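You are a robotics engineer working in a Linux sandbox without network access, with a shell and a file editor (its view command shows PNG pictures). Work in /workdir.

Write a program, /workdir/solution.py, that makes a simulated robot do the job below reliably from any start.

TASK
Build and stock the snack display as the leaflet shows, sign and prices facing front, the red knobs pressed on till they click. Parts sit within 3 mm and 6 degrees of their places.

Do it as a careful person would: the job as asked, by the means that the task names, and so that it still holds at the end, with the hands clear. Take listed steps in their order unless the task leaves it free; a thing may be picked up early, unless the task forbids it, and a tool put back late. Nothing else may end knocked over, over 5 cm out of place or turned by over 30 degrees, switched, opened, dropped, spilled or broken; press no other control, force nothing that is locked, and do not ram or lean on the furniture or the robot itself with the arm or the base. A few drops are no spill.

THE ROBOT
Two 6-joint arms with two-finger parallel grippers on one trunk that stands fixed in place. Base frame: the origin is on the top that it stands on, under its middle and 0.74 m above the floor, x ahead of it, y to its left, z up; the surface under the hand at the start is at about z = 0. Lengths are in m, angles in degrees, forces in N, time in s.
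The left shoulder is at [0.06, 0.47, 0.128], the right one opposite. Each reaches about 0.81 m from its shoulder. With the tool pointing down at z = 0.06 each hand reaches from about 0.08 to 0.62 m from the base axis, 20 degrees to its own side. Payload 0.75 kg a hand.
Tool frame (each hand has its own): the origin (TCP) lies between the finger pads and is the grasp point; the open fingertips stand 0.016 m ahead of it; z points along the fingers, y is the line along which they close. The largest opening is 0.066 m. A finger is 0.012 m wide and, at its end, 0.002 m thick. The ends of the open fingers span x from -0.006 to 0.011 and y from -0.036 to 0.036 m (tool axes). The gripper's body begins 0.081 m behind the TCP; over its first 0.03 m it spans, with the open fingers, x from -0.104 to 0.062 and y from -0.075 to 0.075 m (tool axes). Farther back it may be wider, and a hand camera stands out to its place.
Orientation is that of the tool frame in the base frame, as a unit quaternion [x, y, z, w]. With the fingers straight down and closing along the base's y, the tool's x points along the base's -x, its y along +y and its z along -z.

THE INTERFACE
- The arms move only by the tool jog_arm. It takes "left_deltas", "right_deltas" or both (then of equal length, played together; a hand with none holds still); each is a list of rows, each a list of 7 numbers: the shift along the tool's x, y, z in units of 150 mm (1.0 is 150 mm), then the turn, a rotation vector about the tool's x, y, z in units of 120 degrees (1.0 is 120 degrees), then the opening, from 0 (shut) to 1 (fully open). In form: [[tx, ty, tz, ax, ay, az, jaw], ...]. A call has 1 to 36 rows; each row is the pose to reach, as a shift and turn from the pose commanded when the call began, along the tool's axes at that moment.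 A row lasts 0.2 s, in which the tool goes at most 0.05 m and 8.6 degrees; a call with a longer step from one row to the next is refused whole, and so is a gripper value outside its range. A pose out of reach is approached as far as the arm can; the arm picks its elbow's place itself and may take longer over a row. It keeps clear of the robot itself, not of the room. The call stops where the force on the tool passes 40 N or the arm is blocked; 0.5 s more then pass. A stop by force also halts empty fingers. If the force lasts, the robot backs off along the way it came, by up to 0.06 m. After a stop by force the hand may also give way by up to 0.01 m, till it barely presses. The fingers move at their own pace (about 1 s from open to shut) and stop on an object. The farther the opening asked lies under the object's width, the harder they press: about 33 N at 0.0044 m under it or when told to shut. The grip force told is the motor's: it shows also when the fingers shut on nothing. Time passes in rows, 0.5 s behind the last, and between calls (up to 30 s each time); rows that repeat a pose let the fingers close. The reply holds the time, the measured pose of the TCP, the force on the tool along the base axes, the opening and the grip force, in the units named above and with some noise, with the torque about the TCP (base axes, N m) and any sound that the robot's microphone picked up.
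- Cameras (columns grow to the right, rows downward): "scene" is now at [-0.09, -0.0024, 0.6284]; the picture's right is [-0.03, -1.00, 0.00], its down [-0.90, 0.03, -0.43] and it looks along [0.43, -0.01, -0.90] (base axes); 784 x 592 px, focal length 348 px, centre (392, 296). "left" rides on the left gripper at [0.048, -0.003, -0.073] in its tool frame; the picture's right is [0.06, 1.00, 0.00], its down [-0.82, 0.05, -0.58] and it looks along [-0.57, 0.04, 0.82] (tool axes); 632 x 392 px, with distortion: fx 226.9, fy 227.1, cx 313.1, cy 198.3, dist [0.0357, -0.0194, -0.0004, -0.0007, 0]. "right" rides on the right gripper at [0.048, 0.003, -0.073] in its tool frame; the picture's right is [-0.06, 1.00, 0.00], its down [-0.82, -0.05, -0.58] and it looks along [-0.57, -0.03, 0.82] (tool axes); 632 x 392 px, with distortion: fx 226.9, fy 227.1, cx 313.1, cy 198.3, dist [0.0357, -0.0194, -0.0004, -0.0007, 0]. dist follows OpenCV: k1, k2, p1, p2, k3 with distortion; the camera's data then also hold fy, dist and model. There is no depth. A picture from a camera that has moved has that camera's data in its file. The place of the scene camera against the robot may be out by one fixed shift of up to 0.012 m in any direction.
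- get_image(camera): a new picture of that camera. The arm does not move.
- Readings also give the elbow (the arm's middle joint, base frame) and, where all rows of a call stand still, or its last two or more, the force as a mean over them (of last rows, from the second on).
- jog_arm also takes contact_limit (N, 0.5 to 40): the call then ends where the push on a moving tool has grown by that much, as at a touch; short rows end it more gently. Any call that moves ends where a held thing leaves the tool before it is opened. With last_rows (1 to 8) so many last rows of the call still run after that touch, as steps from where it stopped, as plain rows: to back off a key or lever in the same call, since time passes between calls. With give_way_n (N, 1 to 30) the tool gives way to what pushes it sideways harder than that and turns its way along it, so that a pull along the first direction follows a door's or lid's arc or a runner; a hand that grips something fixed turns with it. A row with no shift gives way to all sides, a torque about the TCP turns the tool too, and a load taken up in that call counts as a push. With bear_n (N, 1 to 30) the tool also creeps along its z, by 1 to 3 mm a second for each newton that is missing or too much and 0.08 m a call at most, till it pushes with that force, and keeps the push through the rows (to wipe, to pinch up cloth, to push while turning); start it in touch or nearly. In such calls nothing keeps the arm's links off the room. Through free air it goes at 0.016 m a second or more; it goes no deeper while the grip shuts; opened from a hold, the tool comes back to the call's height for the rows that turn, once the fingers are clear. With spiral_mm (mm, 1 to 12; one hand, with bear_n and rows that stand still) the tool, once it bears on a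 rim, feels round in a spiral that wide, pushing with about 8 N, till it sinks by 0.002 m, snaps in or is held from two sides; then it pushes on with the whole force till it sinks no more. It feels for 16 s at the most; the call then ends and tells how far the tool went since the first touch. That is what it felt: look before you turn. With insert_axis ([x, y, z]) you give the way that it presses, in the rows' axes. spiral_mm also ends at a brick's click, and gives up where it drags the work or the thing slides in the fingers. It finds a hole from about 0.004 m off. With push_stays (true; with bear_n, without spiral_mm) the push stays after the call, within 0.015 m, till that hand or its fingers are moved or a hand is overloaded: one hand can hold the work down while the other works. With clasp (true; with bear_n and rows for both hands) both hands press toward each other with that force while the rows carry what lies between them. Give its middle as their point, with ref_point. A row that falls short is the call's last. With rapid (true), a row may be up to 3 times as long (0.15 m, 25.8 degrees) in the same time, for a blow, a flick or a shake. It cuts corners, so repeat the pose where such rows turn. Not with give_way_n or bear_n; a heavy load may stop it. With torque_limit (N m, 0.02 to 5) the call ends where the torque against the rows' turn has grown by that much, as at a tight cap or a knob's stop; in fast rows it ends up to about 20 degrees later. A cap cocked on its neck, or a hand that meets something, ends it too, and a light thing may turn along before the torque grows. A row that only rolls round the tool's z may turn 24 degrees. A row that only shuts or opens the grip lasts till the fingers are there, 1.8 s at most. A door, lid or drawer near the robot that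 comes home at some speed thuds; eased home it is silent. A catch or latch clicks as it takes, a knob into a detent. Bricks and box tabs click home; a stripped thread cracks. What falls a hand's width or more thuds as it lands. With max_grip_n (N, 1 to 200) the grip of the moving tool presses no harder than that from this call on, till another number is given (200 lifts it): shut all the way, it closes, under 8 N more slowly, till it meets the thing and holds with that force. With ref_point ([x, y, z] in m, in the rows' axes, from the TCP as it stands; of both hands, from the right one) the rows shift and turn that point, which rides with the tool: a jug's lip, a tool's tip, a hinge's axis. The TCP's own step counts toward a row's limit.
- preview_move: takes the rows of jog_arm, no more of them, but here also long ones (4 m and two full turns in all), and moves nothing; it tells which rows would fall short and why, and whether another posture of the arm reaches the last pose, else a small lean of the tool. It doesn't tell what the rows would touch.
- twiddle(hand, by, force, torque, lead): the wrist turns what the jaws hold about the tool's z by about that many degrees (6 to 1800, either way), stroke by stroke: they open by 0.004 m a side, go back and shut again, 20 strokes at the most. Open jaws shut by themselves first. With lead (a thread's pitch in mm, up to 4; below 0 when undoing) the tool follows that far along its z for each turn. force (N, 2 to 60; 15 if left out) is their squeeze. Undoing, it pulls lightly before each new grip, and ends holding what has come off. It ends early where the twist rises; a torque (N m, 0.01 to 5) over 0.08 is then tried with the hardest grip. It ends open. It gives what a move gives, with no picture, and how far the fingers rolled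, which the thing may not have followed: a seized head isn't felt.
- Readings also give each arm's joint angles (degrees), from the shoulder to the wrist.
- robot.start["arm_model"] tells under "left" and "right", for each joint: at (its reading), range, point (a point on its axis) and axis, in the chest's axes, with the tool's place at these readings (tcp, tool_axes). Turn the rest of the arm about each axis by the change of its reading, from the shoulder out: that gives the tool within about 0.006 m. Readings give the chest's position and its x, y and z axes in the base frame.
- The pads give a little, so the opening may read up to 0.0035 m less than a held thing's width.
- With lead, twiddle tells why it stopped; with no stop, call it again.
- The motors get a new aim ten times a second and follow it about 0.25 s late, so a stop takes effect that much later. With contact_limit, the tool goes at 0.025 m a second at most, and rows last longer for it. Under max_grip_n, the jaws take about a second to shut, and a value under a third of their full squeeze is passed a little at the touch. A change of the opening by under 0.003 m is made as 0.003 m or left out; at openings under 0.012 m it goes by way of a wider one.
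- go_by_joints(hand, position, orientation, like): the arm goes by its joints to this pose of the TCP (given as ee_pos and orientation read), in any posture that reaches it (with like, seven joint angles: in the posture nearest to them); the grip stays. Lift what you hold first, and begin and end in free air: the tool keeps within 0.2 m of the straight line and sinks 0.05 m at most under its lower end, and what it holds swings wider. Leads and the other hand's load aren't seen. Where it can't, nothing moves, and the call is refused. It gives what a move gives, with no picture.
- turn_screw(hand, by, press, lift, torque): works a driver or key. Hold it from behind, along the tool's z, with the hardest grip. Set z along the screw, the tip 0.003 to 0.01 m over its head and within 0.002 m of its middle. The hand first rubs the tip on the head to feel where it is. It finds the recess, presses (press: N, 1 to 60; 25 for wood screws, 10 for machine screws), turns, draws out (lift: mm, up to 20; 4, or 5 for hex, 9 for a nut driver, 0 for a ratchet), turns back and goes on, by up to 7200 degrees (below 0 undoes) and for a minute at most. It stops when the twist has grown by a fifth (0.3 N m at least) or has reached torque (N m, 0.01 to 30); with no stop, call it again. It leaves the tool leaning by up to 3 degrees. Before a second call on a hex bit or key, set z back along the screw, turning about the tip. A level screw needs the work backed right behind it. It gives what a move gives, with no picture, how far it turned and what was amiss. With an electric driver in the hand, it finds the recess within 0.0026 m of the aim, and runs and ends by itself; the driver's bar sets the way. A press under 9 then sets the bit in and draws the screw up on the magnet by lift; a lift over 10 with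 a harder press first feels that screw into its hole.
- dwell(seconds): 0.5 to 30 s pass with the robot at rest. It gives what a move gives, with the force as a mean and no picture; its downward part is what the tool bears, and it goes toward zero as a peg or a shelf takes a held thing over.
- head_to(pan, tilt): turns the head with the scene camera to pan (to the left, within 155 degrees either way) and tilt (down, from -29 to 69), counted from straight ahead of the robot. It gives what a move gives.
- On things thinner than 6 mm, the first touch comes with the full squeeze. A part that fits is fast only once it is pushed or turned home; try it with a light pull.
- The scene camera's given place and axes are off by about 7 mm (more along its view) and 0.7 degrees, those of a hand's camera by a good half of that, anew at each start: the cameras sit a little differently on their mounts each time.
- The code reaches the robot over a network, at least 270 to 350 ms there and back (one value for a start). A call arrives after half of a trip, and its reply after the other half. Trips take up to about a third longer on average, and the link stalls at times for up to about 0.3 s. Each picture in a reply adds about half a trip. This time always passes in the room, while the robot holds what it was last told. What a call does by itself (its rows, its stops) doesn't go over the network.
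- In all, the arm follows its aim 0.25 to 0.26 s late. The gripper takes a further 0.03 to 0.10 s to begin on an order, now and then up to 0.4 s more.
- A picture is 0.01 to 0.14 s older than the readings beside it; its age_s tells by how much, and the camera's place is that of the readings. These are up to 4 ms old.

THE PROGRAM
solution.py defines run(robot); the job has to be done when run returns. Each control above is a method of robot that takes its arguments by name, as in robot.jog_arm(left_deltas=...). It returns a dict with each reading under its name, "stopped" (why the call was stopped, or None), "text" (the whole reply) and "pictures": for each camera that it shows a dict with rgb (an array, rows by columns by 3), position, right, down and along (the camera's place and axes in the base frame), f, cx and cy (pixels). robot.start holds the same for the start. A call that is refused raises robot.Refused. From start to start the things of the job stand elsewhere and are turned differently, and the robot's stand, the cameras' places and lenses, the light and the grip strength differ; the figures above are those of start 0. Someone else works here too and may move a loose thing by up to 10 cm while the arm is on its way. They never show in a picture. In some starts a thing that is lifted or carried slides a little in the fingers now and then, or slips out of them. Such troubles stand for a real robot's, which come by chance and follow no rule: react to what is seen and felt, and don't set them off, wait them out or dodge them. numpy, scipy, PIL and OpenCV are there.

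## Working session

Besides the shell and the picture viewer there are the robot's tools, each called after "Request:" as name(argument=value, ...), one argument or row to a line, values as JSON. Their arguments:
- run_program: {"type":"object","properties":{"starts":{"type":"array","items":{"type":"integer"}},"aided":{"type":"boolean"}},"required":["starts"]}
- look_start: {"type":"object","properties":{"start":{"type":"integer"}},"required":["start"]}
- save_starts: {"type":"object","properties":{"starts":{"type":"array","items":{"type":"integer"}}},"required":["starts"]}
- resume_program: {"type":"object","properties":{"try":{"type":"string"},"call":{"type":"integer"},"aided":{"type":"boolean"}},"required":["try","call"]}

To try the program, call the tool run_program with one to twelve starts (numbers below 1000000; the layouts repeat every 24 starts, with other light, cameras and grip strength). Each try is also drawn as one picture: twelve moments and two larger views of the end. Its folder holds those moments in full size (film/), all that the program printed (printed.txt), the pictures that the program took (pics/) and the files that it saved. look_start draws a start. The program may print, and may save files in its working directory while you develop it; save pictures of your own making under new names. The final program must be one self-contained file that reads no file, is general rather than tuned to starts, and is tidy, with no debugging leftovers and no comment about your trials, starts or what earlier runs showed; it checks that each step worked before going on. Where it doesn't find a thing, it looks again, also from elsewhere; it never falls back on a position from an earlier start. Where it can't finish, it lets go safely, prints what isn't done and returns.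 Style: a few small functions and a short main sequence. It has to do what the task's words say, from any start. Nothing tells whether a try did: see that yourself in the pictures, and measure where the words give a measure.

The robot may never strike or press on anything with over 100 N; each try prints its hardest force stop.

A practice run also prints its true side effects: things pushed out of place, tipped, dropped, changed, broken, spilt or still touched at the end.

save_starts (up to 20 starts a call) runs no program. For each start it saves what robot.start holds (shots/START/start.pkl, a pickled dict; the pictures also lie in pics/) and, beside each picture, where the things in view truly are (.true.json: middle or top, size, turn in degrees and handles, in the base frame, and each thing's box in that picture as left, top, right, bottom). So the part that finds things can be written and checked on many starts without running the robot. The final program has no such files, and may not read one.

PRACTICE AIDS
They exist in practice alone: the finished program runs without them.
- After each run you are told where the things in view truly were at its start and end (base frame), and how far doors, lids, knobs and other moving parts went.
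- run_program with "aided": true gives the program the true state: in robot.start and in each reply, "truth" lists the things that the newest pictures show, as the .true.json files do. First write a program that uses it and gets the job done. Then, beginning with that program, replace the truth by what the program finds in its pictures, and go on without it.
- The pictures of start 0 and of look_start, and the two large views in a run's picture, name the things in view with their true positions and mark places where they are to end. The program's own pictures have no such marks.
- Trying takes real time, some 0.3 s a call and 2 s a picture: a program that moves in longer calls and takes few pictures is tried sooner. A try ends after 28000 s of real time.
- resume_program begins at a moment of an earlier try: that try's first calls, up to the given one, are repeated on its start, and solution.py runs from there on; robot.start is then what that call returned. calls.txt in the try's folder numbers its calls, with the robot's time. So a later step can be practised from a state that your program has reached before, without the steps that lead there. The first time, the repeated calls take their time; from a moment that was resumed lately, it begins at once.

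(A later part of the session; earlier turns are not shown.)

```bash
cd /workdir; cat > exp/lg.sh <<'E'
#!/bin/bash
# lg.sh RUN from-pattern [lines]
sed -n "/===== $2/,\$p" /workdir/runs/$1/log.txt | grep -v "vote\|File\|\^\^\|r = f\|approached\|backed" | sed 's/probed //; s/, / /g; s/   */ /g' | cut -c1-${4:-170} | head -${3:-60}
E
chmod +x exp/lg.sh; exp/lg.sh 017_start0 "left mast" 110
```

```text
 22 68.2 ===== left mast
 22 68.2 pick mast [ 423. -239. 104.] right w18@0,130 lean60 cost0.1
 23 72.5 grip 32.0 -> 31.9 0.0 tool moved [-0.2 0.3 0.8]
 26 81.5 look mast:ok(e0.69 p0.94 s3 n198 d0.8/0.4)
 28 87.4 grip 0.0 -> 14.7 33.0 tool moved [-0.1 0. 0. ]
 30 89.5 look mast:ok(e0.81 p0.33 s11 n195 d2.7/0.6)
 30 89.5 in hand [ 0.2 -0.9 -3.6 -0.3 0.5 0. ]
 30 89.5 insert
 33 101.5 look plinth:ok(e0.95 p0.97 s1 n58 d0.9/0.1) mast:ok(e0.83 p0.24 s1 n189 d0.6/0.2)
 35 106.7 [0.7 3.3 7.5 18.1 -0.3 0.3] F [-4.5 -3.0 -0.6] 0 aim [0.0 3.7 8.3]
 36 106.7 look plinth:ok(e0.94 p0.78 s0 n64 d0.2/0.0) mast:ok(e0.84 p0.23 s0 n189 d0.1/0.1)
 37 109.3 [-0.8 3.2 5.3 14.7 0.3 -0.2] F [-4.4 -4.5 0.1] 1 aim [0.0 2.5 5.1]
 38 110.7 [1.1 0.6 1.5 10.5 -0.4 0.5] F [-3.9 -3.9 -0.6] 2 aim [0.0 0.8 1.2]
 39 112.0 [1.6 -1.5 -1.7 7.0 -0.4 0.2] F [-4.5 -4.5 -0.3] 3 aim [0.0 -0.9 -2.0]
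 40 113.3 [0.9 -1.8 -2.5 3.9 -0.1 0.4] F [-4.6 -4.7 1.4] 4 aim [0.0 -0.7 -5.2]
 41 114.5 [-1.9 -1.4 -3.7 -0.0 0.4 0.2] F [-5.2 -4.0 2.8] 5 aim [0.0 0.0 -9.0]
 44 120.4 [-0.1 3.8 14.4 18.6 0.1 -0.2] F [-4.6 -3.3 -0.6] 0 aim [0.0 3.7 8.3]
 45 120.4 look plinth:ok(e0.96 p0.74 s0 n51 d0.1/0.1) mast:ok(e0.83 p0.20 s3 n190 d2.5/1.1)
 46 123.0 [0.3 0.9 7.0 14.3 0.1 -0.1] F [-3.9 -3.2 -0.6] 1 aim [0.0 2.5 5.1]
 47 124.2 [-0.6 1.3 -0.2 10.9 0.1 0.1] F [-4.3 -3.7 0.0] 2 aim [0.0 0.8 1.2]
 48 125.5 [-0.8 0.9 -3.6 7.6 -0.0 0.3] F [-3.6 -3.8 -0.7] 3 aim [0.0 -0.9 -2.0]
 49 126.8 [-1.5 0.5 -5.3 4.2 -0.0 0.0] F [-5.6 -4.2 0.2] 4 aim [0.0 -0.7 -5.2]
 50 128.3 [-1.2 0.8 -10.4 0.2 0.1 0.2] F [-5.7 -4.3 -0.4] 5 aim [0.0 0.0 -9.0]
 51 128.3 look plinth:ok(e0.88 p0.98 s0 n55 d0.4/0.1) mast:ok(e0.86 p0.20 s0 n181 d1.2/0.5)
 51 128.3 [-0.5 0.8 -9.1 0.2 -0.4 0.3] F [-5.7 -4.3 -0.4] seen
 52 131.5 [-3.0 1.2 -14.0 0.2 -0.0 0.5] F [-0.6 1.3 1.7] pressed
 52 131.5 leave; in hand [ 3.7 -1. -4. -0.4 -0.9 0. ]
 53 133.2 grip 23.0 -> 22.4 0.0 tool moved [-0. 0.2 -3.1]
 55 135.5 look plinth:ok(e0.85 p0.83 s0 n98 d0.4/0.1) mast:ok(e0.79 p0.28 s2 n194 d1.5/0.6)
 55 135.5 TROUBLE in leave : the mast sits 3.3 mm and 0.7 degrees off
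 55 135.5 sits [ -1.6 0.8 -14.7 0. 0.5 0.5]
 55 135.5 ===== right mast
 55 135.5 pick mast [ 425. -358. 104.] right w18@0,130 lean50 cost0.1
 56 139.3 grip 32.0 -> 31.5 0.0 tool moved [ 0.4 -0. 1.3]
 59 148.1 look mast:ok(e0.71 p0.99 s4 n186 d1.5/0.3)
 61 153.4 grip 0.0 -> 15.8 33.3 tool moved [ 0.1 -0. 0.2]
 63 155.5 look mast:ok(e0.84 p0.52 s3 n180 d1.4/0.4)
 63 155.5 in hand [ 0.9 -0.7 -1.5 -0.3 0.2 0. ]
 63 155.5 insert
 65 161.4 look plinth:ok(e0.93 p0.70 s1 n89 d1.0/0.2) mast:ok(e0.76 p0.14 s0 n179 d0.7/0.3)
 67 166.3 [2.3 -3.5 4.1 -18.2 -0.6 0.0] F [6.1 6.1 -0.7] 0 aim [0.0 -3.7 8.3]
 68 166.3 look plinth:ok(e0.89 p0.50 s0 n26 d0.3/0.1) mast:ok(e0.73 p0.32 s0 n178 d0.1/0.1)
 69 169.1 [0.6 -2.4 5.3 -14.8 0.1 -0.1] F [4.8 5.9 0.1] 1 aim [0.0 -2.5 5.1]
 70 170.4 [-0.1 0.1 1.6 -10.6 -0.1 -0.0] F [4.7 5.6 -1.0] 2 aim [0.0 -0.8 1.2]
 71 171.6 [0.3 2.2 0.3 -6.9 0.0 0.1] F [3.9 5.2 0.5] 3 aim [0.0 0.9 -2.0]
 72 172.9 [-0.1 2.5 -0.2 -3.4 0.4 0.3] F [3.2 4.6 1.8] 4 aim [0.0 0.7 -5.2]
 75 178.5 [0.9 -4.2 4.1 -18.6 -0.5 0.2] F [5.5 6.4 0.8] 0 aim [0.0 -3.7 8.3]
 76 178.5 look plinth:ok(e0.97 p0.50 s0 n23 d0.2/0.0) mast:ok(e0.74 p0.41 s1 n178 d0.8/0.4)
 77 181.3 [-0.2 -2.6 5.3 -14.4 0.1 0.1] F [4.8 5.3 0.1] 1 aim [0.0 -2.5 5.1]
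 78 182.6 [0.1 -1.1 1.7 -10.5 0.2 -0.1] F [4.0 6.3 -1.0] 2 aim [0.0 -0.8 1.2]
 79 183.9 [0.1 0.4 -0.9 -7.4 0.1 0.0] F [3.6 5.7 -0.2] 3 aim [0.0 0.9 -2.0]
 80 185.2 [0.0 1.7 -2.8 -3.4 0.0 -0.0] F [2.9 5.5 -0.6] 4 aim [0.0 0.7 -5.2]
 81 186.5 [0.3 2.1 -6.2 0.5 0.0 -0.1] F [4.3 5.4 -1.1] 5 aim [0.0 0.0 -9.0]
 82 186.5 look plinth:unseen mast:ok(e0.85 p0.07 s2 n169 d1.9/0.8)
 82 186.5 [-0.4 -0.3 -6.2 -0.0 0.7 0.1] F [4.3 5.4 -1.1] seen
 83 189.5 [-2.8 -0.3 -10.4 0.3 1.0 0.2] F [2.1 2.4 0.5] pressed
 83 189.5 leave; in hand [ 1.5 -0.6 -1.5 -0.2 0.2 0. ]
 84 191.0 grip 23.0 -> 23.1 0.1 tool moved [-0.1 0.9 -1. ]
 86 193.3 look plinth:ok(e0.74 p1.00 s4 n41 d1.6/0.1) mast:ok(e0.84 p0.87 s5 n179 d3.4/1.0)
 86 193.3 before pin [-0.4 0.8 -1.4 0.4 -0. 0.2]
 86 193.3 sits [ -0.3 0.3 -12.3 0.3 -0. 0. ]
 86 193.3 ===== header
 88 204.7 pick header [508. 254. 27.] left w6@-35,40 lean40 cost2.6
 89 206.6 grip 20.0 -> 20.5 0.1 tool moved [ 0.2 0.5 -0.2]
 91 210.2 look header:ok(e0.90 p0.14 s6 n192 d3.7/0.2)
 93 213.2 look header:ok(e0.85 p0.36 s2 n308 d0.4/0.3)
 95 218.4 grip 0.0 -> 4.8 33.3 tool moved [-0.1 0.1 -0. ]
 97 220.5 look header:ok(e0.68 p0.34 s1 n300 d1.2/0.6)
 97 220.5 in hand [ 1.7 -0.7 -0.4 -0.4 0. -0.4]
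 97 220.5 insert
 99 226.3 look plinth:ok(e0.88 p0.90 s1 n223 d1.9/0.2) header:ok(e0.61 p0.17 s10 n299 d0.8/0.6) mast:unseen mast:ok(e0.66 p0.99 s0 n120 d0.1/0.2)
 101 230.6 [0.2 -3.6 7.6 25.5 0.3 0.0] F [-4.8 5.4 -3.9] 0 aim [0.0 -3.5 7.2]
 102 230.6 look plinth:ok(e0.89 p0.91 s0 n222 d0.5/0.1) header:ok(e0.64 p0.28 s3 n299 d0.5/0.4) mast:unseen mast:ok(e0.71 p0.98 s2 n112 d0.3/0.4)
 103 233.2 [0.8 -1.4 5.0 20.6 -0.3 -0.2] F [-5.4 6.7 -3.9] 1 aim [0.0 -2.3 4.2]
 104 234.6 [-0.3 -1.9 1.0 15.1 -0.1 0.1] F [-5.0 7.0 -4.1] 2 aim [0.0 -0.8 0.6]
 105 236.3 [-0.4 -0.2 1.8 10.7 -0.5 0.0] F [-6.3 6.5 -1.3] 3 aim [0.0 0.8 -2.4]
 108 241.7 [-0.8 -3.9 13.5 25.6 -0.4 0.2] F [-4.3 5.3 -3.6] 0 aim [0.0 -3.5 7.2]
 109 241.7 look plinth:ok(e0.89 p0.90 s0 n211 d0.5/0.1) header:ok(e0.66 p0.29 s1 n299 d0.3/0.3) mast:unseen mast:ok(e0.68 p0.99 s1 n109 d0.3/0.2)
 110 244.3 [0.2 -4.5 5.8 21.0 -0.4 0.2] F [-6.0 5.8 -3.6] 1 aim [0.0 -2.3 4.2]
 111 245.9 [-0.0 -0.4 0.5 15.1 -0.0 -0.2] F [-5.9 5.8 -3.4] 2 aim [0.0 -0.8 0.6]
 112 247.4 [0.6 0.9 0.3 10.2 0.1 -0.0] F [-6.5 6.0 -4.3] 3 aim [0.0 0.8 -2.4]
 113 248.9 [0.4 1.7 -5.6 5.9 0.2 -0.4] F [-7.4 6.8 -4.4] 4 aim [0.0 0.7 -5.4]
 114 250.3 [0.3 2.0 -9.0 0.0 -0.0 -0.1] F [-7.4 6.8 -5.7] 5 aim [0.0 0.0 -9.0]
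 115 250.3 look plinth:ok(e0.88 p0.93 s2 n165 d1.5/0.2) header:ok(e0.67 p0.48 s1 n301 d0.2/0.1) mast:ok(e0.65 p0.98 s1 n24 d0.7/0.3) mast:ok(e0.64 p0.99 s0 n57 d0.2/0.1)
 115 250.3 [-0.1 1.1 -9.2 0.1 0.1 0.0] F [-7.4 6.8 -5.7] seen
 116 255.2 [0.5 1.9 -66.7 -0.3 0.2 0.0] F [7.5 -7.8 2.2] down
 117 256.9 [0.9 1.4 -66.9 -0.1 -0.3 0.2] F [6.8 -7.1 5.4] pressed
 117 256.9 leave; in hand [ 1.2 0. -0.9 0.5 -0.4 -0.3]
 118 258.3 grip 11.0 -> 11.0 0.1 tool moved [-0.1 0.1 0. ]
 120 261.0 look plinth:ok(e0.92 p0.95 s1 n209 d0.8/0.1) header:ok(e0.81 p0.44 s1 n262 d0.8/0.6)
 120 261.0 before pin [ 1. 0.7 -0.6 0.4 -0.7 0.3]
 120 261.0 sits [ 0.6 0.7 -65.8 0.4 -0.3 0.3]
 120 261.0 ===== left knob
 120 261.0 pick knob [239. 236. 16.] left w27@1,21 lean30 cost0.8
 121 264.3 grip 41.0 -> 40.9 0.0 tool moved [ 0.2 -0.1 0.9]
 123 270.4 look knob:ok(e0.80 p0.85 s1 n45 d0.5/0.1)
 125 274.5 look knob:ok(e0.88 p0.90 s1 n55 d0.6/0.0)
 127 279.4 grip 0.0 -> 25.3 33.1 tool moved [-0.1 0.1 -0.1]
 129 281.5 look knob:ok(e0.73 p0.91 s2 n67 d1.6/0.2)
 129 281.5 in hand [-1.8 -0.2 1.2 -0.1 -0. 0. ]
 129 281.5 insert
 131 289.0 look plinth:ok(e0.82 p0.88 s2 n214 d1.3/0.1) knob:ok(e0.77 p0.67 s2 n68 d1.2/0.3) mast:ok(e0.46 p0.99 s1 n28 d1.0/0.2)
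 133 293.2 [-2.7 2.3 7.6 0.2 -18.0 -0.1] F [-6.5 4.1 -1.8] 0 aim [-3.0 0.0 6.4]
 134 293.2 look plinth:ok(e0.86 p0.89 s1 n218 d0.4/0.1) knob:ok(e0.75 p0.63 s0 n69 d0.4/0.4) mast:unseen
 135 295.7 [-1.6 1.0 5.8 0.4 -14.7 0.1] F [-5.4 4.3 -0.7] 1 aim [-2.0 0.0 3.5]
 136 297.2 [0.6 -0.3 6.0 -0.1 -11.5 -0.1] F [-4.9 4.9 2.1] 2 aim [-0.7 0.0 0.1]
 139 302.3 [-2.9 -0.5 9.5 -0.1 -18.3 0.1] F [-0.3 0.9 -2.6] 0 aim [-3.0 0.0 6.4]
 140 302.3 look plinth:ok(e0.83 p0.87 s0 n226 d0.3/0.1) knob:ok(e0.80 p0.54 s0 n68 d0.4/0.2) mast:ok(e0.58 p0.96 s3 n26 d1.5/0.3)
 141 304.8 [-2.7 -0.1 7.8 0.6 -15.0 -0.2] F [-5.6 3.9 -2.3] 1 aim [-2.0 0.0 3.5]
 142 306.3 [0.2 0.5 0.7 -0.1 -10.6 0.1] F [-5.9 4.4 -2.7] 2 aim [-0.7 0.0 0.1]
```

```bash
cd /workdir; exp/lg.sh 017_start9 "header" 125 130| grep -v look
```

```text
 143 285.9 ===== header
 145 295.8 pick header [608. 397. 27.] left w6@-35,40 lean20 cost1.0
 146 297.1 grip 20.0 -> 19.5 0.0 tool moved [-0.4 0.5 0.8]
 153 310.8 grip 0.0 -> 5.0 33.0 tool moved [ 0.2 0.1 -0.1]
 155 312.9 in hand [-0.8 0.3 -0.7 -0. 0.2 0. ]
 155 312.9 insert
 159 323.5 [-0.6 -4.5 10.5 25.6 0.0 -0.1] F [-4.9 4.5 -3.8] 0 aim [0.0 -3.5 7.2]
 161 326.4 [0.2 -4.2 4.0 20.7 -0.2 -0.0] F [-4.4 3.5 -3.7] 1 aim [0.0 -2.3 4.2]
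 162 327.8 [-1.1 0.6 0.2 15.2 0.1 -0.3] F [-5.4 4.3 -3.4] 2 aim [0.0 -0.8 0.6]
 163 329.3 [-1.2 1.6 -3.1 10.2 0.0 -0.2] F [-4.6 4.4 -4.3] 3 aim [0.0 0.8 -2.4]
 164 330.8 [-2.0 1.5 -5.8 5.6 0.1 0.1] F [-6.9 4.4 -3.5] 4 aim [0.0 0.7 -5.4]
 165 332.5 [-1.4 2.2 -7.9 -0.1 0.0 0.0] F [-6.9 5.1 -3.8] 5 aim [0.0 0.0 -9.0]
 166 332.5 [-1.5 1.4 -7.5 -0.4 -0.1 0.2] F [-6.9 5.1 -3.8] seen
 167 337.7 [-0.3 4.0 -67.4 -0.2 0.0 0.2] F [6.5 -6.3 3.2] down
 168 339.5 [-0.3 3.6 -67.6 0.2 -0.4 0.3] F [5.9 -4.7 4.4] pressed
 168 339.5 leave; in hand [-0.7 0.2 -0.5 -0. -0.1 0.1]
 169 341.0 grip 11.0 -> 10.9 0.1 tool moved [-0.3 -0.1 0. ]
 171 343.2 before pin [-1.5 1.1 -1.6 0.7 0. -0.3]
 171 343.2 sits [ -0.5 0.9 -65.7 0.6 -0.1 -0.3]
 171 343.2 ===== left knob
 171 343.2 pick knob [231. 377. 16.] left w27@1,21 lean20 cost0.9
 172 346.4 grip 41.0 -> 41.0 0.0 tool moved [1. 0.6 0.2]
 178 361.6 grip 0.0 -> 25.3 33.4 tool moved [ 0.1 -0.2 0.1]
 180 363.7 in hand [-0.6 -0.1 0.6 0. 0.4 0. ]
 180 363.7 insert
 184 375.4 [-1.9 -2.4 5.4 12.6 -12.4 -0.1] F [-5.1 2.2 -3.1] 0 aim [-2.1 -2.1 6.4]
 186 377.7 [-2.4 -2.4 3.1 10.1 -10.2 0.2] F [-4.1 3.1 -3.3] 1 aim [-1.4 -1.4 3.5]
 187 378.9 [-0.8 -1.0 0.8 7.6 -7.7 -0.4] F [-4.5 3.0 -2.6] 2 aim [-0.5 -0.5 0.1]
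 188 380.3 [-1.7 0.2 -2.2 5.4 -5.1 0.1] F [-4.9 3.6 -2.8] 3 aim [0.5 0.5 -2.7]
 189 381.6 [-0.5 0.4 -4.0 3.0 -2.8 0.1] F [-5.7 2.7 -3.7] 4 aim [0.4 0.4 -5.6]
 190 383.1 [-0.2 -0.3 -6.9 0.1 0.2 -0.4] F [-6.2 4.8 -2.5] 5 aim [0.0 0.0 -9.0]
 191 383.1 [-0.6 -1.2 -6.5 0.0 0.0 -0.4] F [-6.2 4.8 -2.5] seen
 192 387.1 reply {'heard': 'snap'}
 192 387.1 [5.3 4.1 -17.8 2.4 -2.3 0.1] F [3.2 -2.2 24.0] pressed
 192 387.1 leave; in hand [-1.4 0. 1.3 0.1 3.2 -0. ]
 193 389.2 grip 32.0 -> 31.8 0.1 tool moved [-0.9 -1. 0.6]
 195 391.5 sits [ 5.4 3.9 -17.8 2.4 -2.3 0.1]
 195 391.5 ===== right knob
 195 391.5 pick knob [228. 452. 16.] left w27@2,21 lean40 cost2.4
 196 394.4 grip 41.0 -> 41.0 0.0 tool moved [ 1.1 -0.1 1.7]
 202 408.1 grip 0.0 -> 24.8 32.5 tool moved [0.2 0.1 0.1]
 204 410.2 in hand [-0.3 0. 1.6 0. 0.2 -0. ]
 204 410.2 insert
 209 427.1 [-3.5 -1.1 6.8 12.7 -12.5 0.1] F [-3.1 6.4 -1.3] 0 aim [-2.1 -2.1 6.4]
 211 429.6 [-1.9 -0.9 3.7 10.4 -10.1 0.2] F [-3.0 5.9 -2.2] 1 aim [-1.4 -1.4 3.5]
 212 431.0 [-1.1 -1.8 3.0 7.8 -8.1 -0.1] F [-4.3 5.8 -0.3] 2 aim [-0.5 -0.5 0.1]
 213 432.5 [1.3 -0.1 3.1 5.6 -5.9 -0.3] F [-3.6 6.4 0.0] 3 aim [0.5 0.5 -2.7]
 216 437.6 [-3.5 -4.0 7.0 12.6 -12.6 -0.0] F [-3.1 6.0 -1.8] 0 aim [-2.1 -2.1 6.4]
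 218 440.3 [-1.6 -2.2 3.4 10.3 -10.1 0.2] F [-3.2 5.3 -1.5] 1 aim [-1.4 -1.4 3.5]
 219 441.6 [-1.3 0.5 3.5 7.8 -8.0 -0.2] F [-3.1 6.0 0.0] 2 aim [-0.5 -0.5 0.1]
 222 446.7 [-2.9 -2.6 7.9 12.6 -12.6 -0.1] F [-3.5 5.6 -1.0] 0 aim [-2.1 -2.1 6.4]
 224 449.3 [-1.1 -1.1 4.1 10.3 -10.0 0.2] F [-2.7 5.3 -1.5] 1 aim [-1.4 -1.4 3.5]
 225 450.6 [-1.2 -0.6 0.4 7.4 -7.7 -0.1] F [-3.5 5.5 -2.2] 2 aim [-0.5 -0.5 0.1]
 226 451.9 [-1.5 0.3 -2.9 5.0 -5.2 0.1] F [-3.6 7.1 -1.7] 3 aim [0.5 0.5 -2.7]
 227 453.2 [-1.0 0.2 -4.4 2.6 -2.8 -0.2] F [-4.3 5.7 -1.4] 4 aim [0.4 0.4 -5.6]
 228 454.5 [-0.7 -0.2 -5.1 0.1 -0.2 -0.4] F [-4.7 5.1 -0.9] 5 aim [0.0 0.0 -9.0]
 231 460.7 [-3.6 -2.5 4.8 12.5 -12.2 0.5] F [-0.1 2.4 -3.7] 0 aim [-2.1 -2.1 6.4]
 233 463.2 [-3.9 -2.0 12.7 10.9 -11.1 0.1] F [-2.9 4.8 -2.0] 1 aim [-1.4 -1.4 3.5]
 234 464.6 [-1.4 -1.7 2.7 7.4 -7.5 -0.2] F [-4.0 5.9 -1.4] 2 aim [-0.5 -0.5 0.1]
 235 465.9 [0.7 0.2 -0.5 5.0 -5.1 0.1] F [-4.1 6.7 -2.8] 3 aim [0.5 0.5 -2.7]
 236 467.2 [1.5 0.7 -3.8 2.5 -2.9 -0.1] F [-5.1 6.5 -2.4] 4 aim [0.4 0.4 -5.6]
 237 468.5 [0.5 -0.1 -4.9 0.3 -0.3 -0.2] F [-4.0 6.3 -1.2] 5 aim [0.0 0.0 -9.0]
 240 474.3 [-2.7 -2.2 6.9 12.4 -12.7 -0.2] F [-2.9 4.5 -1.7] 0 aim [-2.1 -2.1 6.4]
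 242 476.7 [-3.8 -0.8 10.2 10.8 -10.8 0.3] F [-2.7 6.4 -2.6] 1 aim [-1.4 -1.4 3.5]
 243 478.2 [0.9 -2.0 2.9 7.6 -7.5 -0.2] F [-3.1 6.2 -0.7] 2 aim [-0.5 -0.5 0.1]
 244 479.5 [2.4 -1.3 2.8 5.6 -5.4 -0.4] F [-3.4 6.7 0.1] 3 aim [0.5 0.5 -2.7]
 247 484.8 [-2.4 -3.1 8.0 12.5 -12.7 -0.1] F [-2.5 5.4 -1.7] 0 aim [-2.1 -2.1 6.4]
 249 487.2 [-2.6 -2.4 6.5 10.4 -10.3 -0.1] F [-4.6 6.5 -1.8] 1 aim [-1.4 -1.4 3.5]
 250 488.6 [-0.3 -0.4 0.7 7.4 -7.7 0.3] F [-3.6 6.5 -2.7] 2 aim [-0.5 -0.5 0.1]
 251 490.0 [0.5 0.5 -2.8 5.1 -5.4 0.1] F [-4.0 6.3 -2.0] 3 aim [0.5 0.5 -2.7]
 252 491.2 [0.3 -0.3 -4.3 2.9 -3.1 0.1] F [-3.9 6.7 -0.8] 4 aim [0.4 0.4 -5.6]
 253 492.7 [-0.5 0.9 -5.2 0.3 -0.5 -0.1] F [-3.5 6.6 -1.2] 5 aim [0.0 0.0 -9.0]
 256 498.7 [-2.7 -2.0 6.5 13.0 -12.7 0.3] F [-1.6 4.1 -1.7] 0 aim [-2.1 -2.1 6.4]
 258 501.0 [-2.5 -3.0 8.3 10.4 -10.4 -0.6] F [-3.0 6.2 -2.6] 1 aim [-1.4 -1.4 3.5]
 259 502.5 [0.1 -1.4 2.8 7.4 -8.0 -0.1] F [-3.4 5.7 -0.9] 2 aim [-0.5 -0.5 0.1]
 260 503.8 [1.2 -1.0 3.1 5.3 -5.7 0.2] F [-3.0 6.1 -0.1] 3 aim [0.5 0.5 -2.7]
 263 509.0 [-2.6 -2.4 6.5 12.7 -12.5 0.2] F [-1.2 4.5 -2.1] 0 aim [-2.1 -2.1 6.4]
 265 511.4 [-1.9 -3.9 9.6 10.4 -10.6 -0.1] F [-3.9 5.1 -1.4] 1 aim [-1.4 -1.4 3.5]
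 266 512.9 [-0.2 -0.1 2.1 7.6 -7.9 -0.1] F [-3.5 5.3 -2.7] 2 aim [-0.5 -0.5 0.1]
 267 514.1 [1.5 1.3 -0.8 5.3 -5.5 -0.0] F [-3.5 6.8 -1.9] 3 aim [0.5 0.5 -2.7]
 268 515.5 [0.8 0.7 -3.4 2.9 -3.2 -0.3] F [-4.1 6.3 -3.1] 4 aim [0.4 0.4 -5.6]
 269 517.0 [0.3 1.2 -5.2 0.3 -0.3 -0.1] F [-4.0 6.4 -1.0] 5 aim [0.0 0.0 -9.0]
 270 519.1 TROUBLE in insert : the knob does not go in
 270 519.1 end; cpu 49
```

```bash
cd /workdir; ls; wc -l src/*.py dev/*.py exp/*.py
```

```text
build.sh
dev
exp
leaf.py
pics
runs
shots
solution.py
src
start0
v
   130 src/a_geometry.py
   112 src/b_parts.py
   161 src/c_belief.py
   227 src/d_vision.py
   269 src/e_world.py
   300 src/f_plan.py
   131 src/g_arm.py
   241 src/h_job.py
     7 dev/lenient.py
   117 dev/log.py
    19 dev/steps.py
    63 exp/base.py
    69 exp/bun.py
    41 exp/col.py
    16 exp/col2.py
    20 exp/det.py
    10 exp/dyn.py
    18 exp/e1.py
    56 exp/e2.py
    46 exp/e3.py
    67 exp/e4.py
    23 exp/e5.py
    33 exp/face.py
    10 exp/fing.py
    31 exp/keep.py
    23 exp/keep2.py
    23 exp/keep3.py
    12 exp/lay.py
    14 exp/leaf.py
    24 exp/lib.py
    25 exp/mklay.py
    92 exp/mock.py
    21 exp/plan.py
    13 exp/rep.py
    28 exp/s1.py
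    26 exp/s2.py
    29 exp/s3.py
     9 exp/s4.py
    11 exp/sheet.py
    21 exp/st.py
    17 exp/t1.py
    39 exp/t2.py
    61 exp/t3.py
    32 exp/t4.py
    11 exp/t5.py
    18 exp/t6.py
    14 exp/t7.py
     8 exp/tint.py
    36 exp/trk.py
   145 exp/vis0.py
    23 exp/why.py
  2992 total
```

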